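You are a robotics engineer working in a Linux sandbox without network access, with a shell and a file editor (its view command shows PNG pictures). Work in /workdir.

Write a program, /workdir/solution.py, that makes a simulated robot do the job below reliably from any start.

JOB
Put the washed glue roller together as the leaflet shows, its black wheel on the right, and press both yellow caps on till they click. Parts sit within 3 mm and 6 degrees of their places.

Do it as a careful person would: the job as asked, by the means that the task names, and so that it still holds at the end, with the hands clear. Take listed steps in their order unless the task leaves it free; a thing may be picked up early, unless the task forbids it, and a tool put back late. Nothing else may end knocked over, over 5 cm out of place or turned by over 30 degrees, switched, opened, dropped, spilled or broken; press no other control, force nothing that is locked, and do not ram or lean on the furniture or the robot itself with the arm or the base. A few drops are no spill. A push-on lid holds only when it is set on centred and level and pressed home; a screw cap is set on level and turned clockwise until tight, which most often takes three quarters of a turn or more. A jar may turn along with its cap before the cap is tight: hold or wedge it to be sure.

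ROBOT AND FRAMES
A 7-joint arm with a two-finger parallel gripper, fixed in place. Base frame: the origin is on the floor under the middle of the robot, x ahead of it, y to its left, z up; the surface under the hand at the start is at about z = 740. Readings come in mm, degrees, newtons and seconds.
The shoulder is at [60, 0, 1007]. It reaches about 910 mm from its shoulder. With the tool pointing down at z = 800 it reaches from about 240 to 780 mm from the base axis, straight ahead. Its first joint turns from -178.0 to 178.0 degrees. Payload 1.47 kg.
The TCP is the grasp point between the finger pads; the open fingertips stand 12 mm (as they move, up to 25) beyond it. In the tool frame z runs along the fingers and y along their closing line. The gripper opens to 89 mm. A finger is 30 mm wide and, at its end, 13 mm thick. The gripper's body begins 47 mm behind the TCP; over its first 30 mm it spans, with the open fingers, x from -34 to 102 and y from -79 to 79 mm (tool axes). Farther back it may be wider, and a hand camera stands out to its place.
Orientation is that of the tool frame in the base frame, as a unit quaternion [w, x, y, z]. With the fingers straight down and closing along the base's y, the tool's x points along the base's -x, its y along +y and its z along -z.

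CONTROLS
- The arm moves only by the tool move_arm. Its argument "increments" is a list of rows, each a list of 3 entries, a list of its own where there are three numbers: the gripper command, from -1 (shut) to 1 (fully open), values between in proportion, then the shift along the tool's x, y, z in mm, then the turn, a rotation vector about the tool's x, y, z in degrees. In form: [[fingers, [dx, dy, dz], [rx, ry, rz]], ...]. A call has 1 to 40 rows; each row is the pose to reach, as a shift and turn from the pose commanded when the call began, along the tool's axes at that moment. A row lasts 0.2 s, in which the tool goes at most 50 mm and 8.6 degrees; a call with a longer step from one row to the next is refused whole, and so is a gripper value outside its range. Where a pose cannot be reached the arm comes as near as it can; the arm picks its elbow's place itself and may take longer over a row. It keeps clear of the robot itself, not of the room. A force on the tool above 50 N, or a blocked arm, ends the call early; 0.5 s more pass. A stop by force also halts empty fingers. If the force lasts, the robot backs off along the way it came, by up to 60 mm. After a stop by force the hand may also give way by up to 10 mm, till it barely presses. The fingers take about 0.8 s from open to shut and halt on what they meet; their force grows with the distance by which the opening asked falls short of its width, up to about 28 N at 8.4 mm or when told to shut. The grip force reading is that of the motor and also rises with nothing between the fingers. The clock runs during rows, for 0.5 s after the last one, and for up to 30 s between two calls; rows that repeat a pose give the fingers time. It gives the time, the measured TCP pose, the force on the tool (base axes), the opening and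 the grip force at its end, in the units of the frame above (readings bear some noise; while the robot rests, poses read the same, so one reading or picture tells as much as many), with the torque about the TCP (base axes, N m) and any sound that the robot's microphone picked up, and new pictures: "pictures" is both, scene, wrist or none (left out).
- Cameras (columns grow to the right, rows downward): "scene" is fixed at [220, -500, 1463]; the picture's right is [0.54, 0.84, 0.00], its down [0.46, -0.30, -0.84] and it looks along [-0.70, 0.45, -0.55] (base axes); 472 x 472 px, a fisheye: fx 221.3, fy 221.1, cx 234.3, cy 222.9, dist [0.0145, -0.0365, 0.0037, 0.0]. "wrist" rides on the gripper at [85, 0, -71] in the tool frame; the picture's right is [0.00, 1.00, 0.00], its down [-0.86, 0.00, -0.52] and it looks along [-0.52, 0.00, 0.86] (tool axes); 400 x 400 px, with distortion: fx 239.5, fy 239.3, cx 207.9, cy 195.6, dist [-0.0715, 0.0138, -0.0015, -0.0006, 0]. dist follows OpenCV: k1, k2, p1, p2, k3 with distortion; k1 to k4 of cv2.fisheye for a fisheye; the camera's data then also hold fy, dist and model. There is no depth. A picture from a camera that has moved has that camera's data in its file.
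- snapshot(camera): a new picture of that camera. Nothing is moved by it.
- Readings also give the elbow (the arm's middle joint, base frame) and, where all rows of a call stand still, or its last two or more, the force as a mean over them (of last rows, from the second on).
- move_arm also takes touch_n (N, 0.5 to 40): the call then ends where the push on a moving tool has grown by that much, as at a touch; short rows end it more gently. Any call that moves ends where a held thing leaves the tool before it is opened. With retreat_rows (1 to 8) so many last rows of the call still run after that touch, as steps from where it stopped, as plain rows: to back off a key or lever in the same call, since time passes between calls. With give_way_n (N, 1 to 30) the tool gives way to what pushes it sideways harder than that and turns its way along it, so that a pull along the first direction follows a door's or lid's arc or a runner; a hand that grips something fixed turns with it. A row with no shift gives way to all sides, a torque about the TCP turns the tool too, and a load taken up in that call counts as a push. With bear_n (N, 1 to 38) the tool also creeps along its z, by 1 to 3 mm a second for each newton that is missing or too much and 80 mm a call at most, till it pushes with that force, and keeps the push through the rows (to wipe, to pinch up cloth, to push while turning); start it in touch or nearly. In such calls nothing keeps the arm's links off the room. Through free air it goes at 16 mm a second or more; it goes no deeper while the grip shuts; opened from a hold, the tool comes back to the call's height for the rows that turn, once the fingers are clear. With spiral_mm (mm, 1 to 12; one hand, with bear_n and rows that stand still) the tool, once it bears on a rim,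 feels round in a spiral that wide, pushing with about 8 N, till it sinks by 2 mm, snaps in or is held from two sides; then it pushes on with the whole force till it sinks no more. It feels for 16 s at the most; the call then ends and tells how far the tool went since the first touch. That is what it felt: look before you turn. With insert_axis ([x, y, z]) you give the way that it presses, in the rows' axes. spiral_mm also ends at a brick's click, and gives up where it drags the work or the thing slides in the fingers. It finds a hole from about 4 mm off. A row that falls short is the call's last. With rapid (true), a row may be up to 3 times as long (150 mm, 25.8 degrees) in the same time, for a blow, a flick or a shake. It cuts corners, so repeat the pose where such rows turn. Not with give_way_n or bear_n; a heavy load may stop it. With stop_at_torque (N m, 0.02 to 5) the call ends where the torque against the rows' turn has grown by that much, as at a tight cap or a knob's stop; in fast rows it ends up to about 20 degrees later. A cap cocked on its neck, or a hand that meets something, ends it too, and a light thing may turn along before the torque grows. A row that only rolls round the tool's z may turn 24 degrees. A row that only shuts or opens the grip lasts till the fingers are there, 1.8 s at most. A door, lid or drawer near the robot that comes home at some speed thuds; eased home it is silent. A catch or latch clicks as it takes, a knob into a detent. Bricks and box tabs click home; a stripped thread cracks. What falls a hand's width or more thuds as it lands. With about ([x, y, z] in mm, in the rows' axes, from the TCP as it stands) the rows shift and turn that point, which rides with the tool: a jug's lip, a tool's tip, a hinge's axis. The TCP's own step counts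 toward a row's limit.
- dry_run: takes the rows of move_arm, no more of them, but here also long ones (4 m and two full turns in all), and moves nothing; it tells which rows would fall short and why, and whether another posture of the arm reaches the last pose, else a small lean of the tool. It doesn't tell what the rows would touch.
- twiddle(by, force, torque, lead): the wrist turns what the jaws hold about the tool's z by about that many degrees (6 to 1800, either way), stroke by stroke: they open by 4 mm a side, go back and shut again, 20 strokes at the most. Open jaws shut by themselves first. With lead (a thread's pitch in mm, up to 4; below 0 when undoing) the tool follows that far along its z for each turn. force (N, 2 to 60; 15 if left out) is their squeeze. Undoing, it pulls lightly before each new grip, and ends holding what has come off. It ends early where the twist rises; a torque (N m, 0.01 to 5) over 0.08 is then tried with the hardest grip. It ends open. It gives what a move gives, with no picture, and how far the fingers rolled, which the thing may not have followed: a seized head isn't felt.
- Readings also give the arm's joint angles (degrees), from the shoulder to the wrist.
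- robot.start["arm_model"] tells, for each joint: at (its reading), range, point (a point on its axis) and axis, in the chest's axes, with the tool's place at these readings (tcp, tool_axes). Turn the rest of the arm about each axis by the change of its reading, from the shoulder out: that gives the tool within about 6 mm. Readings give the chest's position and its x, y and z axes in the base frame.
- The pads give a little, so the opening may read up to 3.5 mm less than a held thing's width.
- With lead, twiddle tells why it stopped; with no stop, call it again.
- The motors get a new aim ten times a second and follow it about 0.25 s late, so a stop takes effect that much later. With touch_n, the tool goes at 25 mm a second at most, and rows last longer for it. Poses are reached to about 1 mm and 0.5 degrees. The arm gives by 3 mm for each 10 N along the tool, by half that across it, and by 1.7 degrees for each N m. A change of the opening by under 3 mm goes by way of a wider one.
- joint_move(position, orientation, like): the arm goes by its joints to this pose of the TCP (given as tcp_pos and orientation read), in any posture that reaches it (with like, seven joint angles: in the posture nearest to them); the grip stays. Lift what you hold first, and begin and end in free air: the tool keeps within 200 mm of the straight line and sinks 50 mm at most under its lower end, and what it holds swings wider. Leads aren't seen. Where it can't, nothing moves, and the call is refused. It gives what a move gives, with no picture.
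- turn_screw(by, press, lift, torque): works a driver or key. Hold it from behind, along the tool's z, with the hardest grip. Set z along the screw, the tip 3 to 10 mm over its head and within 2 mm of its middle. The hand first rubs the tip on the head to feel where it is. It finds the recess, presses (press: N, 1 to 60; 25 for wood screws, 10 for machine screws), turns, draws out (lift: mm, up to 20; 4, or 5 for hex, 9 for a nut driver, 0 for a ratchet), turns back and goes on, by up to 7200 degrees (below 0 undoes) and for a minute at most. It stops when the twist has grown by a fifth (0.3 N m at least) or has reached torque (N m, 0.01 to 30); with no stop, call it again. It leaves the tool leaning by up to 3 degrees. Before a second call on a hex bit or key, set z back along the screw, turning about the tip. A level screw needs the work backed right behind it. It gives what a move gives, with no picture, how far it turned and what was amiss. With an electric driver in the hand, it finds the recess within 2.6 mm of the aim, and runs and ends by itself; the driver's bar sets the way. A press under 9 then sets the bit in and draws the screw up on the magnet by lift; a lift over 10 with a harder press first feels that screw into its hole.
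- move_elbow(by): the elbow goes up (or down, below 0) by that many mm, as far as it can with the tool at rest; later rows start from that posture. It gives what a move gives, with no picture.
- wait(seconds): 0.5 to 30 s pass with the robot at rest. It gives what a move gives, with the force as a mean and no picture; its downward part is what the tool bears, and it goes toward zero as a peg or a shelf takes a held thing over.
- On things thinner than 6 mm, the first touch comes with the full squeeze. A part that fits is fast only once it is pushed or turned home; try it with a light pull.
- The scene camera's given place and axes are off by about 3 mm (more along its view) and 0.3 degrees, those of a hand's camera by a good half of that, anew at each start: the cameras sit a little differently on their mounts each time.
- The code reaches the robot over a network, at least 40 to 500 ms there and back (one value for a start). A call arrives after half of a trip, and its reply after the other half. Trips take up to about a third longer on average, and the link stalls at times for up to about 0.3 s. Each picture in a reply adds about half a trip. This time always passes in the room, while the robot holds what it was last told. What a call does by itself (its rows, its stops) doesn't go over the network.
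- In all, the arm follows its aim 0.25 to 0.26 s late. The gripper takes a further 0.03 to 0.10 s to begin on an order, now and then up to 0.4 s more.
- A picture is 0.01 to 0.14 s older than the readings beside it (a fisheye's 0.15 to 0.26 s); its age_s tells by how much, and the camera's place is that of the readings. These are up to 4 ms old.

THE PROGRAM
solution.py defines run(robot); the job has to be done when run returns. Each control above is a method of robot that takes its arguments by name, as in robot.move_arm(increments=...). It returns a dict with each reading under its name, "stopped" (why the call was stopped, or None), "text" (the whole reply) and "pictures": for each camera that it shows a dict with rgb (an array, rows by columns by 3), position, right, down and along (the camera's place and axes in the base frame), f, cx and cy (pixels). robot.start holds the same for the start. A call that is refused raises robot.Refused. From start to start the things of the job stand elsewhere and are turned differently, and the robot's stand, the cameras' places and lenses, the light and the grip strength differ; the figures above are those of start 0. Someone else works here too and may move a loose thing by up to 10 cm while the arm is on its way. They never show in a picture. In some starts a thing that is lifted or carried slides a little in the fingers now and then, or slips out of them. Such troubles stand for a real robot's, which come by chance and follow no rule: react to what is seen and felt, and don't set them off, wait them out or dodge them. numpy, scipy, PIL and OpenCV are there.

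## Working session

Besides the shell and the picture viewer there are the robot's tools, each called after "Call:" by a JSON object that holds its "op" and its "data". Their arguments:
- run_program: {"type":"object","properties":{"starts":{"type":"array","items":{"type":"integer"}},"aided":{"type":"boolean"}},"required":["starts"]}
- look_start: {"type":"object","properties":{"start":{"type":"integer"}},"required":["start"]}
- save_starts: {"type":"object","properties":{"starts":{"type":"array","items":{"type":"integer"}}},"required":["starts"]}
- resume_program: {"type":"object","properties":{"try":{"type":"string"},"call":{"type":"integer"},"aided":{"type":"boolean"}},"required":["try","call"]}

Start 0 reads:
t: 0.0
tcp_pos: [443.4, 248.4, 1077.8]
orientation: [0.0, 0.0, 1.0, 0.0]
wrist_force: [-0.6, -0.2, 0.7]
wrist_torque: [0.0, 0.01, 0.04]
gripper_width: 88.8
grasp_force: 0.1
joint angles: [33.1, -4.3, -0.1, 103.5, 0.0, 80.8, -147.0]
elbow: [84.5, 16.4, 1301.7]
chest position: [-0.2, -0.4, 1006.6]
chest axes: [[1.0, 0.0, 0.0], [0.0, 1.0, 0.0], [0.0, 0.0, 1.0]]
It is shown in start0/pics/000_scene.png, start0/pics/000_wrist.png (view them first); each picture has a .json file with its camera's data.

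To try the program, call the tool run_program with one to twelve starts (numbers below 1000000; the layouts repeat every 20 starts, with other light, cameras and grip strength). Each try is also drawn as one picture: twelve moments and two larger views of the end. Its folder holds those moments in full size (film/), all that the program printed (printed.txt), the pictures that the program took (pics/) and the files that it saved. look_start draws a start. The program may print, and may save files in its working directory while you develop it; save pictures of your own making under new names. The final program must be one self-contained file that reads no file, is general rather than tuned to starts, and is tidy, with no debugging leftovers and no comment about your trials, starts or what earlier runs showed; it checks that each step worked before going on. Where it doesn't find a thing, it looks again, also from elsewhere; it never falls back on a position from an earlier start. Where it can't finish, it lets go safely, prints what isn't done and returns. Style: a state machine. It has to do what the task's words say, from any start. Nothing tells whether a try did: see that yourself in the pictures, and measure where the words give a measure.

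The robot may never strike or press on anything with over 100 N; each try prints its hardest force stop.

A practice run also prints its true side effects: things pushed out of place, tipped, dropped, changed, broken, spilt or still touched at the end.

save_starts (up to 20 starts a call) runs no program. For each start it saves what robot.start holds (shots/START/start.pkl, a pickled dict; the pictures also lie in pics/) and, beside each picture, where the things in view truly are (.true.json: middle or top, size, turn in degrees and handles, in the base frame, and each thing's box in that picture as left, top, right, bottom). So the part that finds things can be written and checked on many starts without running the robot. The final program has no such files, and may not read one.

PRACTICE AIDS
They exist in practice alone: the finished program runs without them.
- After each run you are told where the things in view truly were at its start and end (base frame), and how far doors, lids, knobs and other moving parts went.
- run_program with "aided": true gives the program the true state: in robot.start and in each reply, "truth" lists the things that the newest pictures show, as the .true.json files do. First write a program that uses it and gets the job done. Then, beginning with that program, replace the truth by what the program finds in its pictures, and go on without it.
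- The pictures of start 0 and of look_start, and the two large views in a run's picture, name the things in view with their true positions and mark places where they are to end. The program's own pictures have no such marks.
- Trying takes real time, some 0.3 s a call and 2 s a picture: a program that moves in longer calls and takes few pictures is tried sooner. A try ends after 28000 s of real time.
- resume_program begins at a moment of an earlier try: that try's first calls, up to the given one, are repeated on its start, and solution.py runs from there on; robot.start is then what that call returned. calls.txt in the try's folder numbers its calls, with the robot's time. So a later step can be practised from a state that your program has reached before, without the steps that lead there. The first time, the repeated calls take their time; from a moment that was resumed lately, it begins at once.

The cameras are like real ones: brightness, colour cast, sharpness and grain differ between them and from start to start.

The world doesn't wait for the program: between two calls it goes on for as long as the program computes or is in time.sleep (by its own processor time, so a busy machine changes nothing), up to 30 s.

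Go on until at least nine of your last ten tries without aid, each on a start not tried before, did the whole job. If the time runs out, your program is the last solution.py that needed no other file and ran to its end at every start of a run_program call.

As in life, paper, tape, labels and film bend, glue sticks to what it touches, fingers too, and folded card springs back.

```bash
cd /workdir; ls -laR . | head -50; cat start0/pics/*.json; nproc; free -g; python3 -V; pip list 2>/dev/null
```

```text
.:
total 16
drwxr-xr-x  4 agent agent 4096 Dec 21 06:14 .
drwxr-xr-x 22 root  root  4096 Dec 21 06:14 ..
drwxr-xr-x  2 agent agent 4096 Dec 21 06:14 pics
drwxr-xr-x  3 agent agent 4096 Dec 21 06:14 start0

./pics:
total 8
drwxr-xr-x 2 agent agent 4096 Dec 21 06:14 .
drwxr-xr-x 4 agent agent 4096 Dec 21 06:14 ..

./start0:
total 12
drwxr-xr-x 3 agent agent 4096 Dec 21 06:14 .
drwxr-xr-x 4 agent agent 4096 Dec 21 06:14 ..
drwxr-xr-x 2 agent agent 4096 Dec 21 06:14 pics

./start0/pics:
total 520
drwxr-xr-x 2 agent agent   4096 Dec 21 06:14 .
drwxr-xr-x 3 agent agent   4096 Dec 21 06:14 ..
-rw-r--r-- 1 agent agent    267 Jan  1  1970 000_scene.json
-rw-r--r-- 1 agent agent 283899 Jan  1  1970 000_scene.png
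-rw-r--r-- 1 agent agent    274 Jan  1  1970 000_wrist.json
-rw-r--r-- 1 agent agent 229056 Jan  1  1970 000_wrist.png
{"position": [220.0, -500.0, 1463.0], "right": [0.5411, 0.841, 0.0], "down": [0.4605, -0.2963, -0.8367], "along": [-0.7037, 0.4527, -0.5476], "f": 221.3, "cx": 234.3, "cy": 222.9, "fy": 221.1, "dist": [0.0145, -0.0365, 0.0037, 0.0], "model": "fisheye", "age_s": 0.21}{"position": [359.2, 248.0, 1149.9], "right": [-0.0001, 1.0, 0.0007], "down": [0.8556, -0.0003, 0.5178], "along": [0.5178, 0.0007, -0.8556], "f": 239.5, "cx": 207.9, "cy": 195.6, "fy": 239.3, "dist": [-0.0715, 0.0138, -0.0015, -0.0006, 0], "model": "radial", "age_s": 0.126}2
               total        used        free      shared  buff/cache   available
Mem:               3           0           3           0           0           3
Swap:              0           0           0
Python 3.13.15
```

View /workdir/start0/pics/000_scene.png

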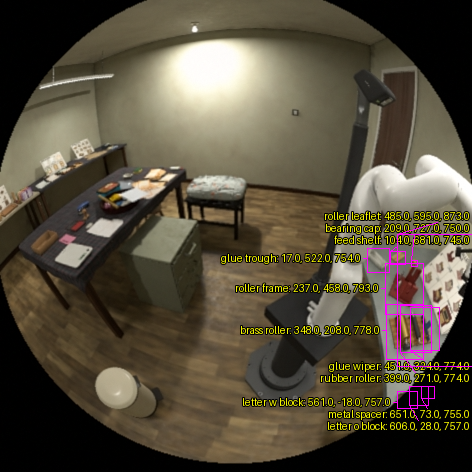

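View /workdir/start0/pics/000_wrist.png

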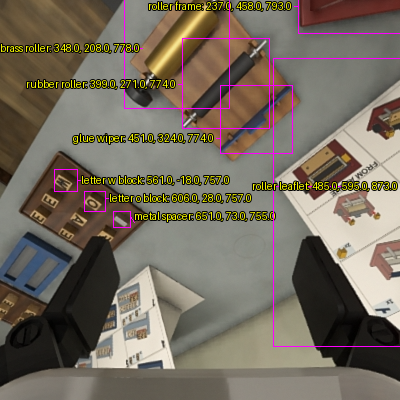

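Call:
{"op": "save_starts", "data": {"starts": [0,1,2,3,4,5,6,7,8,9,10,11,12,13,14,15,16,17,18,19]}}

```text
shots/0: start.pkl, pics/000_scene.true.json, pics/000_wrist.true.json
shots/1: start.pkl, pics/000_scene.true.json, pics/000_wrist.true.json
shots/2: start.pkl, pics/000_scene.true.json, pics/000_wrist.true.json
shots/3: start.pkl, pics/000_scene.true.json, pics/000_wrist.true.json
shots/4: start.pkl, pics/000_scene.true.json, pics/000_wrist.true.json
shots/5: start.pkl, pics/000_scene.true.json, pics/000_wrist.true.json
shots/6: start.pkl, pics/000_scene.true.json, pics/000_wrist.true.json
shots/7: start.pkl, pics/000_scene.true.json, pics/000_wrist.true.json
shots/8: start.pkl, pics/000_scene.true.json, pics/000_wrist.true.json
shots/9: start.pkl, pics/000_scene.true.json, pics/000_wrist.true.json
shots/10: start.pkl, pics/000_scene.true.json, pics/000_wrist.true.json
shots/11: start.pkl, pics/000_scene.true.json, pics/000_wrist.true.json
shots/12: start.pkl, pics/000_scene.true.json, pics/000_wrist.true.json
shots/13: start.pkl, pics/000_scene.true.json, pics/000_wrist.true.json
shots/14: start.pkl, pics/000_scene.true.json, pics/000_wrist.true.json
shots/15: start.pkl, pics/000_scene.true.json, pics/000_wrist.true.json
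shots/16: start.pkl, pics/000_scene.true.json, pics/000_wrist.true.json
shots/17: start.pkl, pics/000_scene.true.json, pics/000_wrist.true.json
shots/18: start.pkl, pics/000_scene.true.json, pics/000_wrist.true.json
shots/19: start.pkl, pics/000_scene.true.json, pics/000_wrist.true.json
```

Call:
{"op": "look_start", "data": {"start": 1}}

```text
t: 0.0
tcp_pos: [417.4, -140.7, 1072.0]
orientation: [0.0, -0.001, 1.0, 0.0]
wrist_force: [0.6, -0.6, -0.2]
wrist_torque: [0.03, 0.0, -0.04]
gripper_width: 88.9
grasp_force: 0.1
joint angles: [-36.0, -18.7, 12.1, 118.3, 3.9, 80.1, 154.9]
elbow: [29.9, 34.6, 1300.4]
chest position: [0.5, 0.6, 1006.8]
chest axes: [[1.0, 0.0, 0.0], [0.0, 1.0, 0.0], [0.0, 0.0, 1.0]]
pictures: runs/002_start1/pics/000_scene.png, runs/002_start1/pics/000_wrist.png
```

```bash
cd /workdir; ls shots/0 shots/0/pics; cat shots/0/pics/000_scene.true.json; echo; cat shots/0/pics/000_wrist.true.json; python3 -c "
import pickle
s=pickle.load(open('shots/0/start.pkl','rb'))
for k,v in s.items():
    if k=='pictures':
        for c,p in v.items(): print(c,{a:(b if a!='rgb' else b.shape) for a,b in p.items()})
    else: print(k,':',v)
"; python3 -c "import cv2,scipy,numpy,PIL;print(cv2.__version__,scipy.__version__,numpy.__version__,PIL.__version__)"; python3 -c "import matplotlib" ; python3 -c "import numba"; python3 -c "import torch"; which gcc g++ cc
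```

```text
shots/0:
pics
start.pkl

shots/0/pics:
000_scene.json
000_scene.png
000_scene.true.json
000_wrist.json
000_wrist.png
000_wrist.true.json
{"time_s": 0.0, "things": [{"name": "roller frame", "centre": [237.0, 458.0, 793.0], "size": [180.0, 137.0, 106.0], "yaw": -79.0, "tilt": 0, "foot_top_z": [740.0, 846.0], "box": [385, 263, 423, 314]}, {"name": "glue trough", "centre": [17.0, 522.0, 754.0], "size": [128.0, 56.0, 28.0], "yaw": -16.0, "tilt": 0, "foot_top_z": [740.0, 768.0], "box": [367, 248, 389, 272]}, {"name": "glue wiper", "centre": [451.0, 324.0, 774.0], "size": [143.0, 3.0, 52.0], "yaw": -45.0, "tilt": 0, "foot_top_z": [748.0, 800.0], "box": [410, 307, 439, 350]}, {"name": "brass roller", "centre": [348.0, 208.0, 778.0], "size": [182.0, 42.0, 42.0], "yaw": -45.0, "tilt": 9, "foot_top_z": [754.0, 802.0], "box": [386, 304, 423, 359]}, {"name": "rubber roller", "centre": [399.0, 271.0, 774.0], "size": [164.0, 24.0, 24.0], "yaw": -45.0, "tilt": 9, "foot_top_z": [760.0, 788.0], "box": [400, 305, 431, 352]}, {"name": "feed shelf", "centre": [104.0, 681.0, 745.0], "size": [112.0, 48.0, 10.0], "yaw": 80.0, "tilt": 0, "foot_top_z": [740.0, 750.0], "box": [390, 251, 405, 264]}, {"name": "bearing cap", "centre": [209.0, 727.0, 750.0], "size": [20.0, 28.0, 20.0], "yaw": -132.0, "tilt": 0, "foot_top_z": [740.0, 760.0], "box": [411, 260, 417, 266]}, {"name": "metal spacer", "centre": [651.0, 73.0, 755.0], "size": [11.0, 28.0, 20.0], "yaw": -45.0, "tilt": 0, "foot_top_z": [745.0, 765.0], "box": [421, 386, 434, 398]}, {"name": "letter o block", "centre": [606.0, 28.0, 757.0], "size": [22.0, 28.0, 23.0], "yaw": -45.0, "tilt": 0, "foot_top_z": [745.0, 768.0], "box": [409, 386, 428, 405]}, {"name": "roller leaflet", "centre": [485.0, 595.0, 873.0], "size": [420.0, 193.0, 265.0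], "yaw": -45.0, "tilt": 0, "foot_top_z": [740.0, 1005.0], "box": [397, 234, 477, 366]}, {"name": "letter w block", "centre": [561.0, -18.0, 757.0], "size": [22.0, 28.0, 23.0], "yaw": -43.0, "tilt": 0, "foot_top_z": [745.0, 768.0], "box": [397, 391, 417, 408]}]}
{"time_s": 0.0, "things": [{"name": "roller frame", "centre": [237.0, 458.0, 793.0], "size": [180.0, 137.0, 106.0], "yaw": -79.0, "tilt": 0, "foot_top_z": [740.0, 846.0], "box": [298, -19, 419, 33]}, {"name": "glue trough", "centre": [17.0, 522.0, 754.0], "size": [128.0, 56.0, 28.0], "yaw": -16.0, "tilt": 0, "foot_top_z": [740.0, 768.0]}, {"name": "glue wiper", "centre": [451.0, 324.0, 774.0], "size": [143.0, 3.0, 52.0], "yaw": -45.0, "tilt": 0, "foot_top_z": [748.0, 800.0], "box": [220, 85, 292, 153]}, {"name": "brass roller", "centre": [348.0, 208.0, 778.0], "size": [182.0, 42.0, 42.0], "yaw": -45.0, "tilt": 9, "foot_top_z": [754.0, 802.0], "box": [124, -14, 229, 108]}, {"name": "rubber roller", "centre": [399.0, 271.0, 774.0], "size": [164.0, 24.0, 24.0], "yaw": -45.0, "tilt": 9, "foot_top_z": [760.0, 788.0], "box": [182, 38, 269, 128]}, {"name": "feed shelf", "centre": [104.0, 681.0, 745.0], "size": [112.0, 48.0, 10.0], "yaw": 80.0, "tilt": 0, "foot_top_z": [740.0, 750.0]}, {"name": "bearing cap", "centre": [209.0, 727.0, 750.0], "size": [20.0, 28.0, 20.0], "yaw": -132.0, "tilt": 0, "foot_top_z": [740.0, 760.0]}, {"name": "metal spacer", "centre": [651.0, 73.0, 755.0], "size": [11.0, 28.0, 20.0], "yaw": -45.0, "tilt": 0, "foot_top_z": [745.0, 765.0], "box": [113, 211, 130, 227]}, {"name": "letter o block", "centre": [606.0, 28.0, 757.0], "size": [22.0, 28.0, 23.0], "yaw": -45.0, "tilt": 0, "foot_top_z": [745.0, 768.0], "box": [84, 191, 105, 211]}, {"name": "roller leaflet", "centre": [485.0, 595.0, 873.0], "size":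 [420.0, 193.0, 265.0], "yaw": -45.0, "tilt": 0, "foot_top_z": [740.0, 1005.0], "box": [273, 58, 420, 346]}, {"name": "letter w block", "centre": [561.0, -18.0, 757.0], "size": [22.0, 28.0, 23.0], "yaw": -43.0, "tilt": 0, "foot_top_z": [745.0, 768.0], "box": [54, 169, 77, 191]}]}stopped : None
text : t: 0.0
tcp_pos: [443.4, 248.4, 1077.8]
orientation: [0.0, 0.0, 1.0, 0.0]
wrist_force: [-0.6, -0.2, 0.7]
wrist_torque: [0.0, 0.01, 0.04]
gripper_width: 88.8
grasp_force: 0.1
joint angles: [33.1, -4.3, -0.1, 103.5, 0.0, 80.8, -147.0]
elbow: [84.5, 16.4, 1301.7]
chest position: [-0.2, -0.4, 1006.6]
chest axes: [[1.0, 0.0, 0.0], [0.0, 1.0, 0.0], [0.0, 0.0, 1.0]]
t : 0.0
tcp_pos : [443.4, 248.4, 1077.8]
orientation : [0.0, 0.0, 1.0, 0.0]
wrist_force : [-0.6, -0.2, 0.7]
wrist_torque : [0.0, 0.01, 0.04]
gripper_width : 88.8
grasp_force : 0.1
joint angles : [33.1, -4.3, -0.1, 103.5, 0.0, 80.8, -147.0]
elbow : [84.5, 16.4, 1301.7]
chest position : [-0.2, -0.4, 1006.6]
chest axes : [[1.0, 0.0, 0.0], [0.0, 1.0, 0.0], [0.0, 0.0, 1.0]]
scene {'position': array([ 220., -500., 1463.]), 'right': array([0.5411, 0.841 , 0.    ]), 'down': array([ 0.4605, -0.2963, -0.8367]), 'along': array([-0.7037,  0.4527, -0.5476]), 'f': 221.3, 'cx': 234.3, 'cy': 222.9, 'fy': 221.1, 'dist': array([ 0.0145, -0.0365,  0.0037,  0.    ]), 'model': 'fisheye', 'age_s': 0.21, 'rgb': (472, 472, 3)}
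wrist {'position': array([ 359.2,  248. , 1149.9]), 'right': array([-1.e-04,  1.e+00,  7.e-04]), 'down': array([ 8.556e-01, -3.000e-04,  5.178e-01]), 'along': array([ 5.178e-01,  7.000e-04, -8.556e-01]), 'f': 239.5, 'cx': 207.9, 'cy': 195.6, 'fy': 239.3, 'dist': array([-0.0715,  0.0138, -0.0015, -0.0006,  0.    ]), 'model': 'radial', 'age_s': 0.126, 'rgb': (400, 400, 3)}
4.12.0 1.16.1 2.3.5 12.3.0Traceback (most recent call last):
  File "<string>", line 1, in <module>
    import matplotlib
ModuleNotFoundError: No module named 'matplotlib'
Traceback (most recent call last):
  File "<string>", line 1, in <module>
    import numba
ModuleNotFoundError: No module named 'numba'
Traceback (most recent call last):
  File "<string>", line 1, in <module>
    import torch
ModuleNotFoundError: No module named 'torch'
which: no gcc in (/usr/local/sbin:/usr/local/bin:/usr/sbin:/usr/bin:/sbin:/bin)
which: no g++ in (/usr/local/sbin:/usr/local/bin:/usr/sbin:/usr/bin:/sbin:/bin)
which: no cc in (/usr/local/sbin:/usr/local/bin:/usr/sbin:/usr/bin:/sbin:/bin)
```

View /workdir/runs/002_start1/pics/000_scene.png

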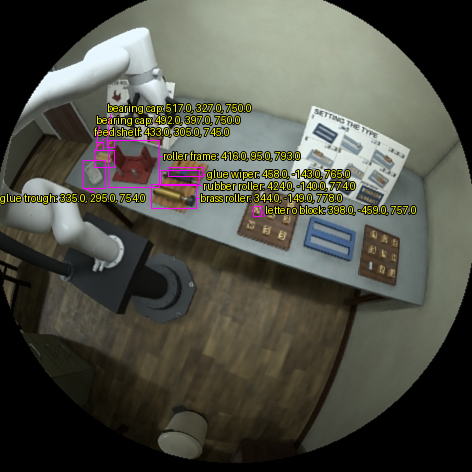

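View /workdir/runs/002_start1/pics/000_wrist.png

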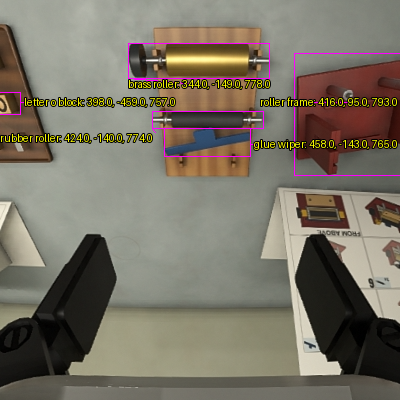

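```bash
cd /workdir; mkdir -p tools out; cat > tools/tab.py <<'E'
import json,pickle,numpy as np
from PIL import Image
for s in range(20):
    st=pickle.load(open(f'shots/{s}/start.pkl','rb'))
    print('==',s,st['tcp_pos'],st['orientation'],st['joint angles'],st['chest position'], 'scene',st['pictures']['scene']['position'], 'wf',st['pictures']['wrist']['f'],st['pictures']['wrist']['dist'])
    seen=set()
    for c in ['scene','wrist']:
        for t in json.load(open(f'shots/{s}/pics/000_{c}.true.json'))['things']:
            k=(t['name'],tuple(t['centre']))
            if k in seen or 'letter' in t['name'] or 'spacer' in t['name']: continue
            seen.add(k)
            print('   ',{a:b for a,b in t.items() if a!='box'}.values())
for c,n in [('scene',472),('wrist',400)]:
    for part in range(2):
        im=Image.new('RGB',(n*4,n*3))
        for i in range(10):
            st=pickle.load(open(f'shots/{part*10+i}/start.pkl','rb'))
            im.paste(Image.fromarray(st['pictures'][c]['rgb']),((i%4)*n,(i//4)*n))
        im.save(f'out/all_{c}{part}.png')
E
python3 tools/tab.py | sed 's/dict_values//'
```

```text
== 0 [443.4, 248.4, 1077.8] [0.0, 0.0, 1.0, 0.0] [33.1, -4.3, -0.1, 103.5, 0.0, 80.8, -147.0] [-0.2, -0.4, 1006.6] scene [ 220. -500. 1463.] wf 239.5 [-0.0715  0.0138 -0.0015 -0.0006  0.    ]
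    (['roller frame', [237.0, 458.0, 793.0], [180.0, 137.0, 106.0], -79.0, 0, [740.0, 846.0]])
    (['glue trough', [17.0, 522.0, 754.0], [128.0, 56.0, 28.0], -16.0, 0, [740.0, 768.0]])
    (['glue wiper', [451.0, 324.0, 774.0], [143.0, 3.0, 52.0], -45.0, 0, [748.0, 800.0]])
    (['brass roller', [348.0, 208.0, 778.0], [182.0, 42.0, 42.0], -45.0, 9, [754.0, 802.0]])
    (['rubber roller', [399.0, 271.0, 774.0], [164.0, 24.0, 24.0], -45.0, 9, [760.0, 788.0]])
    (['feed shelf', [104.0, 681.0, 745.0], [112.0, 48.0, 10.0], 80.0, 0, [740.0, 750.0]])
    (['bearing cap', [209.0, 727.0, 750.0], [20.0, 28.0, 20.0], -132.0, 0, [740.0, 760.0]])
    (['roller leaflet', [485.0, 595.0, 873.0], [420.0, 193.0, 265.0], -45.0, 0, [740.0, 1005.0]])
== 1 [417.4, -140.7, 1072.0] [0.0, -0.001, 1.0, 0.0] [-36.0, -18.7, 12.1, 118.3, 3.9, 80.1, 154.9] [0.5, 0.6, 1006.8] scene [  50. -500. 1463.] wf 239.5 [-0.0715  0.0138 -0.0015 -0.0006  0.    ]
    (['roller frame', [416.0, 95.0, 793.0], [180.0, 137.0, 106.0], -80.0, 0, [740.0, 846.0]])
    (['glue trough', [335.0, 295.0, 754.0], [128.0, 56.0, 28.0], -117.0, 0, [740.0, 768.0]])
    (['glue wiper', [458.0, -143.0, 765.0], [143.0, 3.0, 52.0], -79.0, 51, [747.0, 783.0]])
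    (['brass roller', [344.0, -149.0, 778.0], [182.0, 42.0, 42.0], -90.0, 9, [754.0, 802.0]])
    (['rubber roller', [424.0, -140.0, 774.0], [164.0, 24.0, 24.0], -90.0, 9, [760.0, 788.0]])
    (['feed shelf', [433.0, 305.0, 745.0], [112.0, 48.0, 10.0], -90.0, 0, [740.0, 750.0]])
    (['bearing cap', [492.0, 397.0, 750.0], [20.0, 28.0, 20.0], 66.0, 0, [740.0, 760.0]])
    (['bearing cap', [517.0, 327.0, 750.0], [20.0, 28.0, 20.0], 44.0, 0, [740.0, 760.0]])
== 2 [391.5, -21.9, 1092.6] [0.0, 0.0, 1.0, 0.0] [80.7, -58.7, -46.1, 119.0, -39.7, 105.5, -140.1] [0.4, -0.7, 1006.6] scene [ 220. -650. 1303.] wf 239.5 [-0.0715  0.0138 -0.0015 -0.0006  0.    ]
    (['roller frame', [355.0, 400.0, 793.0], [180.0, 137.0, 106.0], 29.0, 0, [740.0, 846.0]])
    (['glue trough', [175.0, 481.0, 754.0], [128.0, 56.0, 28.0], -72.0, 0, [740.0, 768.0]])
    (['glue wiper', [622.0, 286.0, 774.0], [143.0, 3.0, 52.0], -53.0, 0, [748.0, 800.0]])
    (['brass roller', [525.0, 173.0, 778.0], [182.0, 42.0, 42.0], -45.0, 9, [754.0, 802.0]])
    (['rubber roller', [575.0, 236.0, 774.0], [164.0, 24.0, 24.0], -45.0, 9, [760.0, 788.0]])
    (['feed shelf', [339.0, 627.0, 745.0], [112.0, 48.0, 10.0], -38.0, 0, [740.0, 750.0]])
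== 3 [417.6, 218.5, 1020.3] [0.0, 0.001, 1.0, 0.0] [51.0, -12.0, -18.0, 120.3, -3.9, 71.1, -145.3] [0.3, -0.3, 1005.8] scene [  50.  650. 1303.] wf 239.5 [-0.0715  0.0138 -0.0015 -0.0006  0.    ]
    (['roller frame', [357.0, 379.0, 793.0], [180.0, 137.0, 106.0], 147.0, 0, [740.0, 846.0]])
    (['glue trough', [234.0, 505.0, 754.0], [128.0, 56.0, 28.0], -137.0, 0, [740.0, 768.0]])
    (['glue wiper', [593.0, 324.0, 774.0], [143.0, 3.0, 52.0], -45.0, 0, [748.0, 800.0]])
    (['brass roller', [490.0, 208.0, 778.0], [182.0, 42.0, 42.0], -45.0, 9, [754.0, 802.0]])
    (['rubber roller', [540.0, 271.0, 774.0], [164.0, 24.0, 24.0], -45.0, 9, [760.0, 788.0]])
    (['feed shelf', [484.0, 478.0, 745.0], [112.0, 48.0, 10.0], -39.0, 0, [740.0, 750.0]])
    (['bearing cap', [201.0, 598.0, 750.0], [20.0, 28.0, 20.0], 2.0, 0, [740.0, 760.0]])
    (['bearing cap', [353.0, 550.0, 750.0], [20.0, 28.0, 20.0], 27.0, 0, [740.0, 760.0]])
== 4 [386.3, -64.1, 1052.5] [0.0, 0.0, 1.0, 0.0] [-33.1, -30.2, 16.9, 129.9, 8.6, 79.4, 160.0] [0.1, 0.4, 1006.1] scene [ 400.  500. 1463.] wf 239.5 [-0.0715  0.0138 -0.0015 -0.0006  0.    ]
    (['roller frame', [428.0, 67.0, 793.0], [180.0, 137.0, 106.0], -83.0, 0, [740.0, 846.0]])
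    (['glue trough', [368.0, 325.0, 754.0], [128.0, 56.0, 28.0], 163.0, 0, [740.0, 768.0]])
    (['glue wiper', [498.0, -190.0, 774.0], [143.0, 3.0, 52.0], -90.0, 0, [748.0, 800.0]])
    (['brass roller', [344.0, -199.0, 778.0], [182.0, 42.0, 42.0], -90.0, 9, [754.0, 802.0]])
    (['rubber roller', [424.0, -190.0, 774.0], [164.0, 24.0, 24.0], -90.0, 9, [760.0, 788.0]])
    (['feed shelf', [512.0, 362.0, 745.0], [112.0, 48.0, 10.0], -117.0, 0, [740.0, 750.0]])
    (['bearing cap', [473.0, 265.0, 750.0], [20.0, 28.0, 20.0], 29.0, 0, [740.0, 760.0]])
    (['bearing cap', [539.0, 215.0, 750.0], [20.0, 28.0, 20.0], 28.0, 0, [740.0, 760.0]])
    (['roller leaflet', [705.0, 17.0, 873.0], [420.0, 193.0, 265.0], -96.0, 0, [740.0, 1005.0]])
== 5 [464.1, -134.3, 1046.4] [0.0, 0.0, 1.0, 0.0] [-51.5, -12.2, 29.9, 114.9, 6.2, 75.9, 156.2] [0.8, -0.6, 1006.2] scene [ 220.  500. 1463.] wf 239.5 [-0.0715  0.0138 -0.0015 -0.0006  0.    ]
    (['roller frame', [389.0, -26.0, 793.0], [180.0, 137.0, 106.0], -97.0, 0, [740.0, 846.0]])
    (['glue trough', [336.0, 273.0, 754.0], [128.0, 56.0, 28.0], 69.0, 0, [740.0, 768.0]])
    (['glue wiper', [498.0, -240.0, 774.0], [143.0, 3.0, 52.0], -90.0, 0, [748.0, 800.0]])
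    (['brass roller', [344.0, -249.0, 778.0], [182.0, 42.0, 42.0], -90.0, 9, [754.0, 802.0]])
    (['rubber roller', [424.0, -240.0, 774.0], [164.0, 24.0, 24.0], -90.0, 9, [760.0, 788.0]])
    (['feed shelf', [507.0, 288.0, 745.0], [112.0, 48.0, 10.0], -85.0, 0, [740.0, 750.0]])
    (['bearing cap', [439.0, 217.0, 750.0], [20.0, 28.0, 20.0], -69.0, 0, [740.0, 760.0]])
    (['bearing cap', [467.0, 143.0, 750.0], [20.0, 28.0, 20.0], -132.0, 0, [740.0, 760.0]])
    (['roller leaflet', [686.0, 55.0, 873.0], [420.0, 193.0, 265.0], -93.0, 0, [740.0, 1005.0]])
== 6 [438.0, -148.6, 1036.5] [0.0, 0.0, 1.0, 0.0] [-45.8, -15.2, 21.5, 120.0, 5.8, 74.3, 153.4] [0.8, -0.2, 1007.4] scene [ 220.  500. 1303.] wf 239.5 [-0.0715  0.0138 -0.0015 -0.0006  0.    ]
    (['roller frame', [522.0, 122.0, 793.0], [180.0, 137.0, 106.0], -2.0, 0, [740.0, 846.0]])
    (['glue trough', [471.0, 378.0, 754.0], [128.0, 56.0, 28.0], -77.0, 0, [740.0, 768.0]])
    (['glue wiper', [606.0, -87.0, 774.0], [143.0, 3.0, 52.0], -92.0, 0, [748.0, 800.0]])
    (['brass roller', [494.0, -99.0, 778.0], [182.0, 42.0, 42.0], -90.0, 9, [754.0, 802.0]])
    (['rubber roller', [574.0, -90.0, 774.0], [164.0, 24.0, 24.0], -90.0, 9, [760.0, 788.0]])
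    (['feed shelf', [604.0, 416.0, 745.0], [112.0, 48.0, 10.0], -102.0, 0, [740.0, 750.0]])
    (['bearing cap', [755.0, 434.0, 750.0], [20.0, 28.0, 20.0], -49.0, 0, [740.0, 760.0]])
    (['bearing cap', [571.0, 254.0, 750.0], [20.0, 28.0, 20.0], 128.0, 0, [740.0, 760.0]])
== 7 [25.9, 489.8, 1000.9] [0.0, 0.0, 1.0, 0.0] [93.6, 2.8, 0.4, 108.1, 0.0, 69.1, -86.0] [0.1, 0.1, 1006.9] scene [ 220.  500. 1303.] wf 239.5 [-0.0715  0.0138 -0.0015 -0.0006  0.    ]
    (['roller frame', [307.0, 409.0, 793.0], [180.0, 137.0, 106.0], -31.0, 0, [740.0, 846.0]])
    (['glue trough', [85.0, 459.0, 754.0], [128.0, 56.0, 28.0], -67.0, 0, [740.0, 768.0]])
    (['glue wiper', [522.0, 253.0, 774.0], [143.0, 3.0, 52.0], -45.0, 0, [748.0, 800.0]])
    (['brass roller', [419.0, 138.0, 778.0], [182.0, 42.0, 42.0], -45.0, 9, [754.0, 802.0]])
    (['rubber roller', [469.0, 201.0, 774.0], [164.0, 24.0, 24.0], -45.0, 9, [760.0, 788.0]])
    (['feed shelf', [145.0, 536.0, 745.0], [112.0, 48.0, 10.0], -46.0, 0, [740.0, 750.0]])
    (['bearing cap', [198.0, 643.0, 750.0], [20.0, 28.0, 20.0], 154.0, 0, [740.0, 760.0]])
    (['bearing cap', [231.0, 704.0, 750.0], [20.0, 28.0, 20.0], -152.0, 0, [740.0, 760.0]])
== 8 [293.9, 313.2, 1006.1] [0.0, 0.001, 1.0, 0.0] [53.0, -16.4, 0.2, 127.6, 0.1, 68.8, -126.8] [1.1, 0.2, 1006.8] scene [ 400.  650. 1303.] wf 239.5 [-0.0715  0.0138 -0.0015 -0.0006  0.    ]
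    (['roller frame', [278.0, 406.0, 793.0], [180.0, 137.0, 106.0], -37.0, 0, [740.0, 846.0]])
    (['glue trough', [33.0, 598.0, 754.0], [128.0, 56.0, 28.0], 174.0, 0, [740.0, 768.0]])
    (['glue wiper', [516.0, 314.0, 774.0], [143.0, 3.0, 52.0], -58.0, 0, [748.0, 800.0]])
    (['brass roller', [419.0, 208.0, 778.0], [182.0, 42.0, 42.0], -45.0, 9, [754.0, 802.0]])
    (['rubber roller', [469.0, 271.0, 774.0], [164.0, 24.0, 24.0], -45.0, 9, [760.0, 788.0]])
    (['feed shelf', [176.0, 533.0, 745.0], [112.0, 48.0, 10.0], 34.0, 0, [740.0, 750.0]])
    (['bearing cap', [127.0, 711.0, 750.0], [20.0, 28.0, 20.0], -9.0, 0, [740.0, 760.0]])
    (['bearing cap', [324.0, 629.0, 750.0], [20.0, 28.0, 20.0], 56.0, 0, [740.0, 760.0]])
    (['roller leaflet', [590.0, 526.0, 873.0], [420.0, 193.0, 265.0], -28.0, 0, [740.0, 1005.0]])
== 9 [415.0, 329.3, 1023.0] [0.0, 0.0, 1.0, 0.0] [42.6, 1.1, 0.3, 106.5, 0.0, 72.4, -137.1] [0.7, -0.2, 1007.4] scene [ 400.  650. 1303.] wf 239.5 [-0.0715  0.0138 -0.0015 -0.0006  0.    ]
    (['roller frame', [332.0, 447.0, 793.0], [180.0, 137.0, 106.0], -17.0, 0, [740.0, 846.0]])
    (['glue trough', [16.0, 578.0, 754.0], [128.0, 56.0, 28.0], 150.0, 0, [740.0, 768.0]])
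    (['glue wiper', [522.0, 324.0, 774.0], [143.0, 3.0, 52.0], -45.0, 0, [748.0, 800.0]])
    (['brass roller', [419.0, 208.0, 778.0], [182.0, 42.0, 42.0], -45.0, 9, [754.0, 802.0]])
    (['rubber roller', [469.0, 271.0, 774.0], [164.0, 24.0, 24.0], -45.0, 9, [760.0, 788.0]])
    (['feed shelf', [80.0, 649.0, 745.0], [112.0, 48.0, 10.0], 139.0, 0, [740.0, 750.0]])
    (['bearing cap', [246.0, 671.0, 750.0], [20.0, 28.0, 20.0], -102.0, 0, [740.0, 760.0]])
    (['bearing cap', [188.0, 513.0, 750.0], [20.0, 28.0, 20.0], 89.0, 0, [740.0, 760.0]])
    (['roller leaflet', [571.0, 602.0, 873.0], [420.0, 193.0, 265.0], -49.0, 0, [740.0, 1005.0]])
== 10 [104.1, 374.2, 1015.0] [0.0, 0.0, 1.0, 0.0] [82.7, -19.6, 0.5, 128.8, 0.2, 70.8, -96.8] [1.0, 0.7, 1007.6] scene [ 400.  650. 1303.] wf 239.5 [-0.0715  0.0138 -0.0015 -0.0006  0.    ]
    (['roller frame', [285.0, 324.0, 793.0], [180.0, 137.0, 106.0], 158.0, 0, [740.0, 846.0]])
    (['glue trough', [92.0, 450.0, 754.0], [128.0, 56.0, 28.0], 113.0, 0, [740.0, 768.0]])
    (['glue wiper', [557.0, 218.0, 774.0], [143.0, 3.0, 52.0], -45.0, 0, [748.0, 800.0]])
    (['brass roller', [454.0, 102.0, 778.0], [182.0, 42.0, 42.0], -45.0, 9, [754.0, 802.0]])
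    (['rubber roller', [505.0, 165.0, 774.0], [164.0, 24.0, 24.0], -45.0, 9, [760.0, 788.0]])
    (['feed shelf', [174.0, 556.0, 745.0], [112.0, 48.0, 10.0], -161.0, 0, [740.0, 750.0]])
    (['bearing cap', [317.0, 711.0, 750.0], [20.0, 28.0, 20.0], -81.0, 0, [740.0, 760.0]])
    (['bearing cap', [314.0, 504.0, 750.0], [20.0, 28.0, 20.0], 27.0, 0, [740.0, 760.0]])
== 11 [30.5, 511.8, 1071.2] [0.0, 0.0, 1.0, 0.0] [92.9, 6.8, 0.3, 91.6, 0.0, 81.5, -86.7] [-0.4, -0.2, 1007.8] scene [ 220.  500. 1463.] wf 239.5 [-0.0715  0.0138 -0.0015 -0.0006  0.    ]
    (['roller frame', [359.0, 425.0, 793.0], [180.0, 137.0, 106.0], 41.0, 0, [740.0, 846.0]])
    (['glue trough', [177.0, 544.0, 754.0], [128.0, 56.0, 28.0], -61.0, 0, [740.0, 768.0]])
    (['glue wiper', [578.0, 308.0, 774.0], [143.0, 3.0, 52.0], -48.0, 0, [748.0, 800.0]])
    (['brass roller', [490.0, 208.0, 778.0], [182.0, 42.0, 42.0], -45.0, 9, [754.0, 802.0]])
    (['rubber roller', [540.0, 271.0, 774.0], [164.0, 24.0, 24.0], -45.0, 9, [760.0, 788.0]])
    (['feed shelf', [238.0, 670.0, 745.0], [112.0, 48.0, 10.0], -115.0, 0, [740.0, 750.0]])
    (['bearing cap', [384.0, 738.0, 750.0], [20.0, 28.0, 20.0], -120.0, 0, [740.0, 760.0]])
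    (['bearing cap', [315.0, 557.0, 750.0], [20.0, 28.0, 20.0], -127.0, 0, [740.0, 760.0]])
== 12 [478.3, 52.9, 1039.4] [0.0, 0.001, 1.0, 0.0] [89.6, -36.1, -63.8, 115.1, -32.1, 83.9, -145.3] [-0.6, -0.1, 1006.7] scene [ 220. -500. 1463.] wf 239.5 [-0.0715  0.0138 -0.0015 -0.0006  0.    ]
    (['roller frame', [437.0, 76.0, 793.0], [180.0, 137.0, 106.0], -34.0, 0, [740.0, 846.0]])
    (['glue trough', [332.0, 374.0, 754.0], [128.0, 56.0, 28.0], -48.0, 0, [740.0, 768.0]])
    (['glue wiper', [498.0, -140.0, 774.0], [143.0, 3.0, 52.0], -90.0, 0, [748.0, 800.0]])
    (['brass roller', [344.0, -149.0, 778.0], [182.0, 42.0, 42.0], -90.0, 9, [754.0, 802.0]])
    (['rubber roller', [424.0, -140.0, 774.0], [164.0, 24.0, 24.0], -90.0, 9, [760.0, 788.0]])
    (['feed shelf', [480.0, 369.0, 745.0], [112.0, 48.0, 10.0], 75.0, 0, [740.0, 750.0]])
    (['bearing cap', [688.0, 289.0, 750.0], [20.0, 28.0, 20.0], 104.0, 0, [740.0, 760.0]])
    (['bearing cap', [502.0, 241.0, 750.0], [20.0, 28.0, 20.0], 176.0, 0, [740.0, 760.0]])
    (['roller leaflet', [679.0, -39.0, 873.0], [420.0, 193.0, 265.0], -85.0, 0, [740.0, 1005.0]])
== 13 [424.1, 325.8, 1053.7] [0.0, 0.0, 1.0, 0.0] [39.6, 1.6, 2.1, 100.8, -0.1, 77.6, -138.3] [-1.0, -0.2, 1007.1] scene [  50.  650. 1463.] wf 239.5 [-0.0715  0.0138 -0.0015 -0.0006  0.    ]
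    (['roller frame', [367.0, 424.0, 793.0], [180.0, 137.0, 106.0], -168.0, 0, [740.0, 846.0]])
    (['glue trough', [134.0, 529.0, 754.0], [128.0, 56.0, 28.0], 82.0, 0, [740.0, 768.0]])
    (['glue wiper', [593.0, 324.0, 774.0], [143.0, 3.0, 52.0], -45.0, 0, [748.0, 800.0]])
    (['brass roller', [490.0, 208.0, 778.0], [182.0, 42.0, 42.0], -45.0, 9, [754.0, 802.0]])
    (['rubber roller', [540.0, 271.0, 774.0], [164.0, 24.0, 24.0], -45.0, 9, [760.0, 788.0]])
    (['feed shelf', [313.0, 684.0, 745.0], [112.0, 48.0, 10.0], 32.0, 0, [740.0, 750.0]])
    (['bearing cap', [168.0, 692.0, 750.0], [20.0, 28.0, 20.0], -99.0, 0, [740.0, 760.0]])
    (['bearing cap', [378.0, 639.0, 750.0], [20.0, 28.0, 20.0], -137.0, 0, [740.0, 760.0]])
    (['roller leaflet', [670.0, 541.0, 873.0], [420.0, 193.0, 265.0], -37.0, 0, [740.0, 1005.0]])
== 14 [106.0, 375.0, 1006.4] [0.0, 0.0, 1.0, 0.0] [82.5, -19.0, 0.5, 129.5, 0.2, 69.5, -97.1] [1.3, 0.5, 1007.6] scene [ 400.  500. 1463.] wf 239.5 [-0.0715  0.0138 -0.0015 -0.0006  0.    ]
    (['roller frame', [343.0, 376.0, 793.0], [180.0, 137.0, 106.0], 146.0, 0, [740.0, 846.0]])
    (['glue trough', [274.0, 581.0, 754.0], [128.0, 56.0, 28.0], -44.0, 0, [740.0, 768.0]])
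    (['glue wiper', [593.0, 324.0, 774.0], [143.0, 3.0, 52.0], -45.0, 0, [748.0, 800.0]])
    (['brass roller', [490.0, 208.0, 778.0], [182.0, 42.0, 42.0], -45.0, 9, [754.0, 802.0]])
    (['rubber roller', [540.0, 271.0, 774.0], [164.0, 24.0, 24.0], -45.0, 9, [760.0, 788.0]])
    (['feed shelf', [404.0, 581.0, 745.0], [112.0, 48.0, 10.0], -38.0, 0, [740.0, 750.0]])
    (['bearing cap', [267.0, 709.0, 750.0], [20.0, 28.0, 20.0], 104.0, 0, [740.0, 760.0]])
    (['bearing cap', [347.0, 662.0, 750.0], [20.0, 28.0, 20.0], -57.0, 0, [740.0, 760.0]])
== 15 [137.2, 349.6, 1064.6] [0.001, 0.0, 1.0, 0.0] [76.0, -23.6, 1.3, 124.0, 0.5, 79.6, -102.9] [-0.3, 0.1, 1007.6] scene [ 400. -500. 1463.] wf 239.5 [-0.0715  0.0138 -0.0015 -0.0006  0.    ]
    (['roller frame', [256.0, 442.0, 793.0], [180.0, 137.0, 106.0], -49.0, 0, [740.0, 846.0]])
    (['glue trough', [42.0, 580.0, 754.0], [128.0, 56.0, 28.0], 136.0, 0, [740.0, 768.0]])
    (['glue wiper', [522.0, 324.0, 774.0], [143.0, 3.0, 52.0], -45.0, 0, [748.0, 800.0]])
    (['brass roller', [419.0, 208.0, 778.0], [182.0, 42.0, 42.0], -45.0, 9, [754.0, 802.0]])
    (['rubber roller', [469.0, 271.0, 774.0], [164.0, 24.0, 24.0], -45.0, 9, [760.0, 788.0]])
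    (['feed shelf', [137.0, 615.0, 745.0], [112.0, 48.0, 10.0], -30.0, 0, [740.0, 750.0]])
    (['bearing cap', [270.0, 602.0, 750.0], [20.0, 28.0, 20.0], -45.0, 0, [740.0, 760.0]])
== 16 [378.6, 102.6, 1105.7] [0.0, 0.0, 1.0, -0.001] [70.2, -36.7, -35.4, 119.1, -20.3, 92.0, -140.3] [-0.1, -0.5, 1007.5] scene [  50.  650. 1303.] wf 239.5 [-0.0715  0.0138 -0.0015 -0.0006  0.    ]
    (['roller frame', [251.0, 364.0, 793.0], [180.0, 137.0, 106.0], 57.0, 0, [740.0, 846.0]])
    (['glue trough', [112.0, 511.0, 754.0], [128.0, 56.0, 28.0], 173.0, 0, [740.0, 768.0]])
    (['glue wiper', [486.0, 288.0, 774.0], [143.0, 3.0, 52.0], -45.0, 0, [748.0, 800.0]])
    (['brass roller', [384.0, 173.0, 778.0], [182.0, 42.0, 42.0], -45.0, 9, [754.0, 802.0]])
    (['rubber roller', [434.0, 236.0, 774.0], [164.0, 24.0, 24.0], -45.0, 9, [760.0, 788.0]])
    (['feed shelf', [12.0, 600.0, 745.0], [112.0, 48.0, 10.0], -166.0, 0, [740.0, 750.0]])
    (['bearing cap', [223.0, 553.0, 750.0], [20.0, 28.0, 20.0], -131.0, 0, [740.0, 760.0]])
    (['bearing cap', [278.0, 545.0, 750.0], [20.0, 28.0, 20.0], 116.0, 0, [740.0, 760.0]])
== 17 [243.1, 294.3, 1033.5] [0.0, 0.0, 1.0, 0.0] [57.9, -25.7, 0.1, 130.6, 0.1, 75.1, -122.0] [0.2, -0.3, 1007.0] scene [ 220.  500. 1303.] wf 239.5 [-0.0715  0.0138 -0.0015 -0.0006  0.    ]
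    (['roller frame', [303.0, 412.0, 793.0], [180.0, 137.0, 106.0], -6.0, 0, [740.0, 846.0]])
    (['glue trough', [148.0, 522.0, 754.0], [128.0, 56.0, 28.0], 39.0, 0, [740.0, 768.0]])
    (['glue wiper', [522.0, 324.0, 774.0], [143.0, 3.0, 52.0], -45.0, 0, [748.0, 800.0]])
    (['brass roller', [419.0, 208.0, 778.0], [182.0, 42.0, 42.0], -45.0, 9, [754.0, 802.0]])
    (['rubber roller', [469.0, 271.0, 774.0], [164.0, 24.0, 24.0], -45.0, 9, [760.0, 788.0]])
    (['feed shelf', [73.0, 626.0, 745.0], [112.0, 48.0, 10.0], -7.0, 0, [740.0, 750.0]])
    (['bearing cap', [224.0, 647.0, 750.0], [20.0, 28.0, 20.0], -92.0, 0, [740.0, 760.0]])
    (['bearing cap', [270.0, 619.0, 750.0], [20.0, 28.0, 20.0], 177.0, 0, [740.0, 760.0]])
== 18 [291.7, 426.4, 1090.9] [0.0, 0.0, 1.0, 0.0] [60.4, 1.5, 1.0, 94.8, 0.0, 83.8, -118.6] [-0.2, 0.2, 1007.5] scene [ 220. -500. 1463.] wf 239.5 [-0.0715  0.0138 -0.0015 -0.0006  0.    ]
    (['roller frame', [407.0, 120.0, 793.0], [180.0, 137.0, 106.0], -13.0, 0, [740.0, 846.0]])
    (['glue trough', [327.0, 352.0, 754.0], [128.0, 56.0, 28.0], -65.0, 0, [740.0, 768.0]])
    (['glue wiper', [498.0, -90.0, 774.0], [143.0, 3.0, 52.0], -90.0, 0, [748.0, 800.0]])
    (['brass roller', [344.0, -99.0, 778.0], [182.0, 42.0, 42.0], -90.0, 9, [754.0, 802.0]])
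    (['rubber roller', [424.0, -90.0, 774.0], [164.0, 24.0, 24.0], -90.0, 9, [760.0, 788.0]])
    (['feed shelf', [470.0, 304.0, 745.0], [112.0, 48.0, 10.0], 89.0, 0, [740.0, 750.0]])
    (['bearing cap', [459.0, 445.0, 750.0], [20.0, 28.0, 20.0], 116.0, 0, [740.0, 760.0]])
    (['bearing cap', [533.0, 337.0, 750.0], [20.0, 28.0, 20.0], 71.0, 0, [740.0, 760.0]])
== 19 [374.9, 112.0, 1086.5] [0.0, 0.0, 1.0, 0.0] [69.2, -36.2, -34.6, 122.5, -19.6, 88.7, -139.4] [-0.8, -0.2, 1008.5] scene [  50.  500. 1303.] wf 239.5 [-0.0715  0.0138 -0.0015 -0.0006  0.    ]
    (['roller frame', [258.0, 352.0, 793.0], [180.0, 137.0, 106.0], -112.0, 0, [740.0, 846.0]])
    (['glue trough', [-13.0, 523.0, 754.0], [128.0, 56.0, 28.0], 168.0, 0, [740.0, 768.0]])
    (['glue wiper', [473.0, 281.0, 774.0], [143.0, 3.0, 52.0], -48.0, 0, [748.0, 800.0]])
    (['brass roller', [384.0, 173.0, 778.0], [182.0, 42.0, 42.0], -45.0, 9, [754.0, 802.0]])
    (['rubber roller', [434.0, 236.0, 774.0], [164.0, 24.0, 24.0], -45.0, 9, [760.0, 788.0]])
    (['feed shelf', [66.0, 606.0, 745.0], [112.0, 48.0, 10.0], -52.0, 0, [740.0, 750.0]])
    (['bearing cap', [159.0, 609.0, 750.0], [20.0, 28.0, 20.0], -72.0, 0, [740.0, 760.0]])
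    (['bearing cap', [203.0, 583.0, 750.0], [20.0, 28.0, 20.0], 90.0, 0, [740.0, 760.0]])
```

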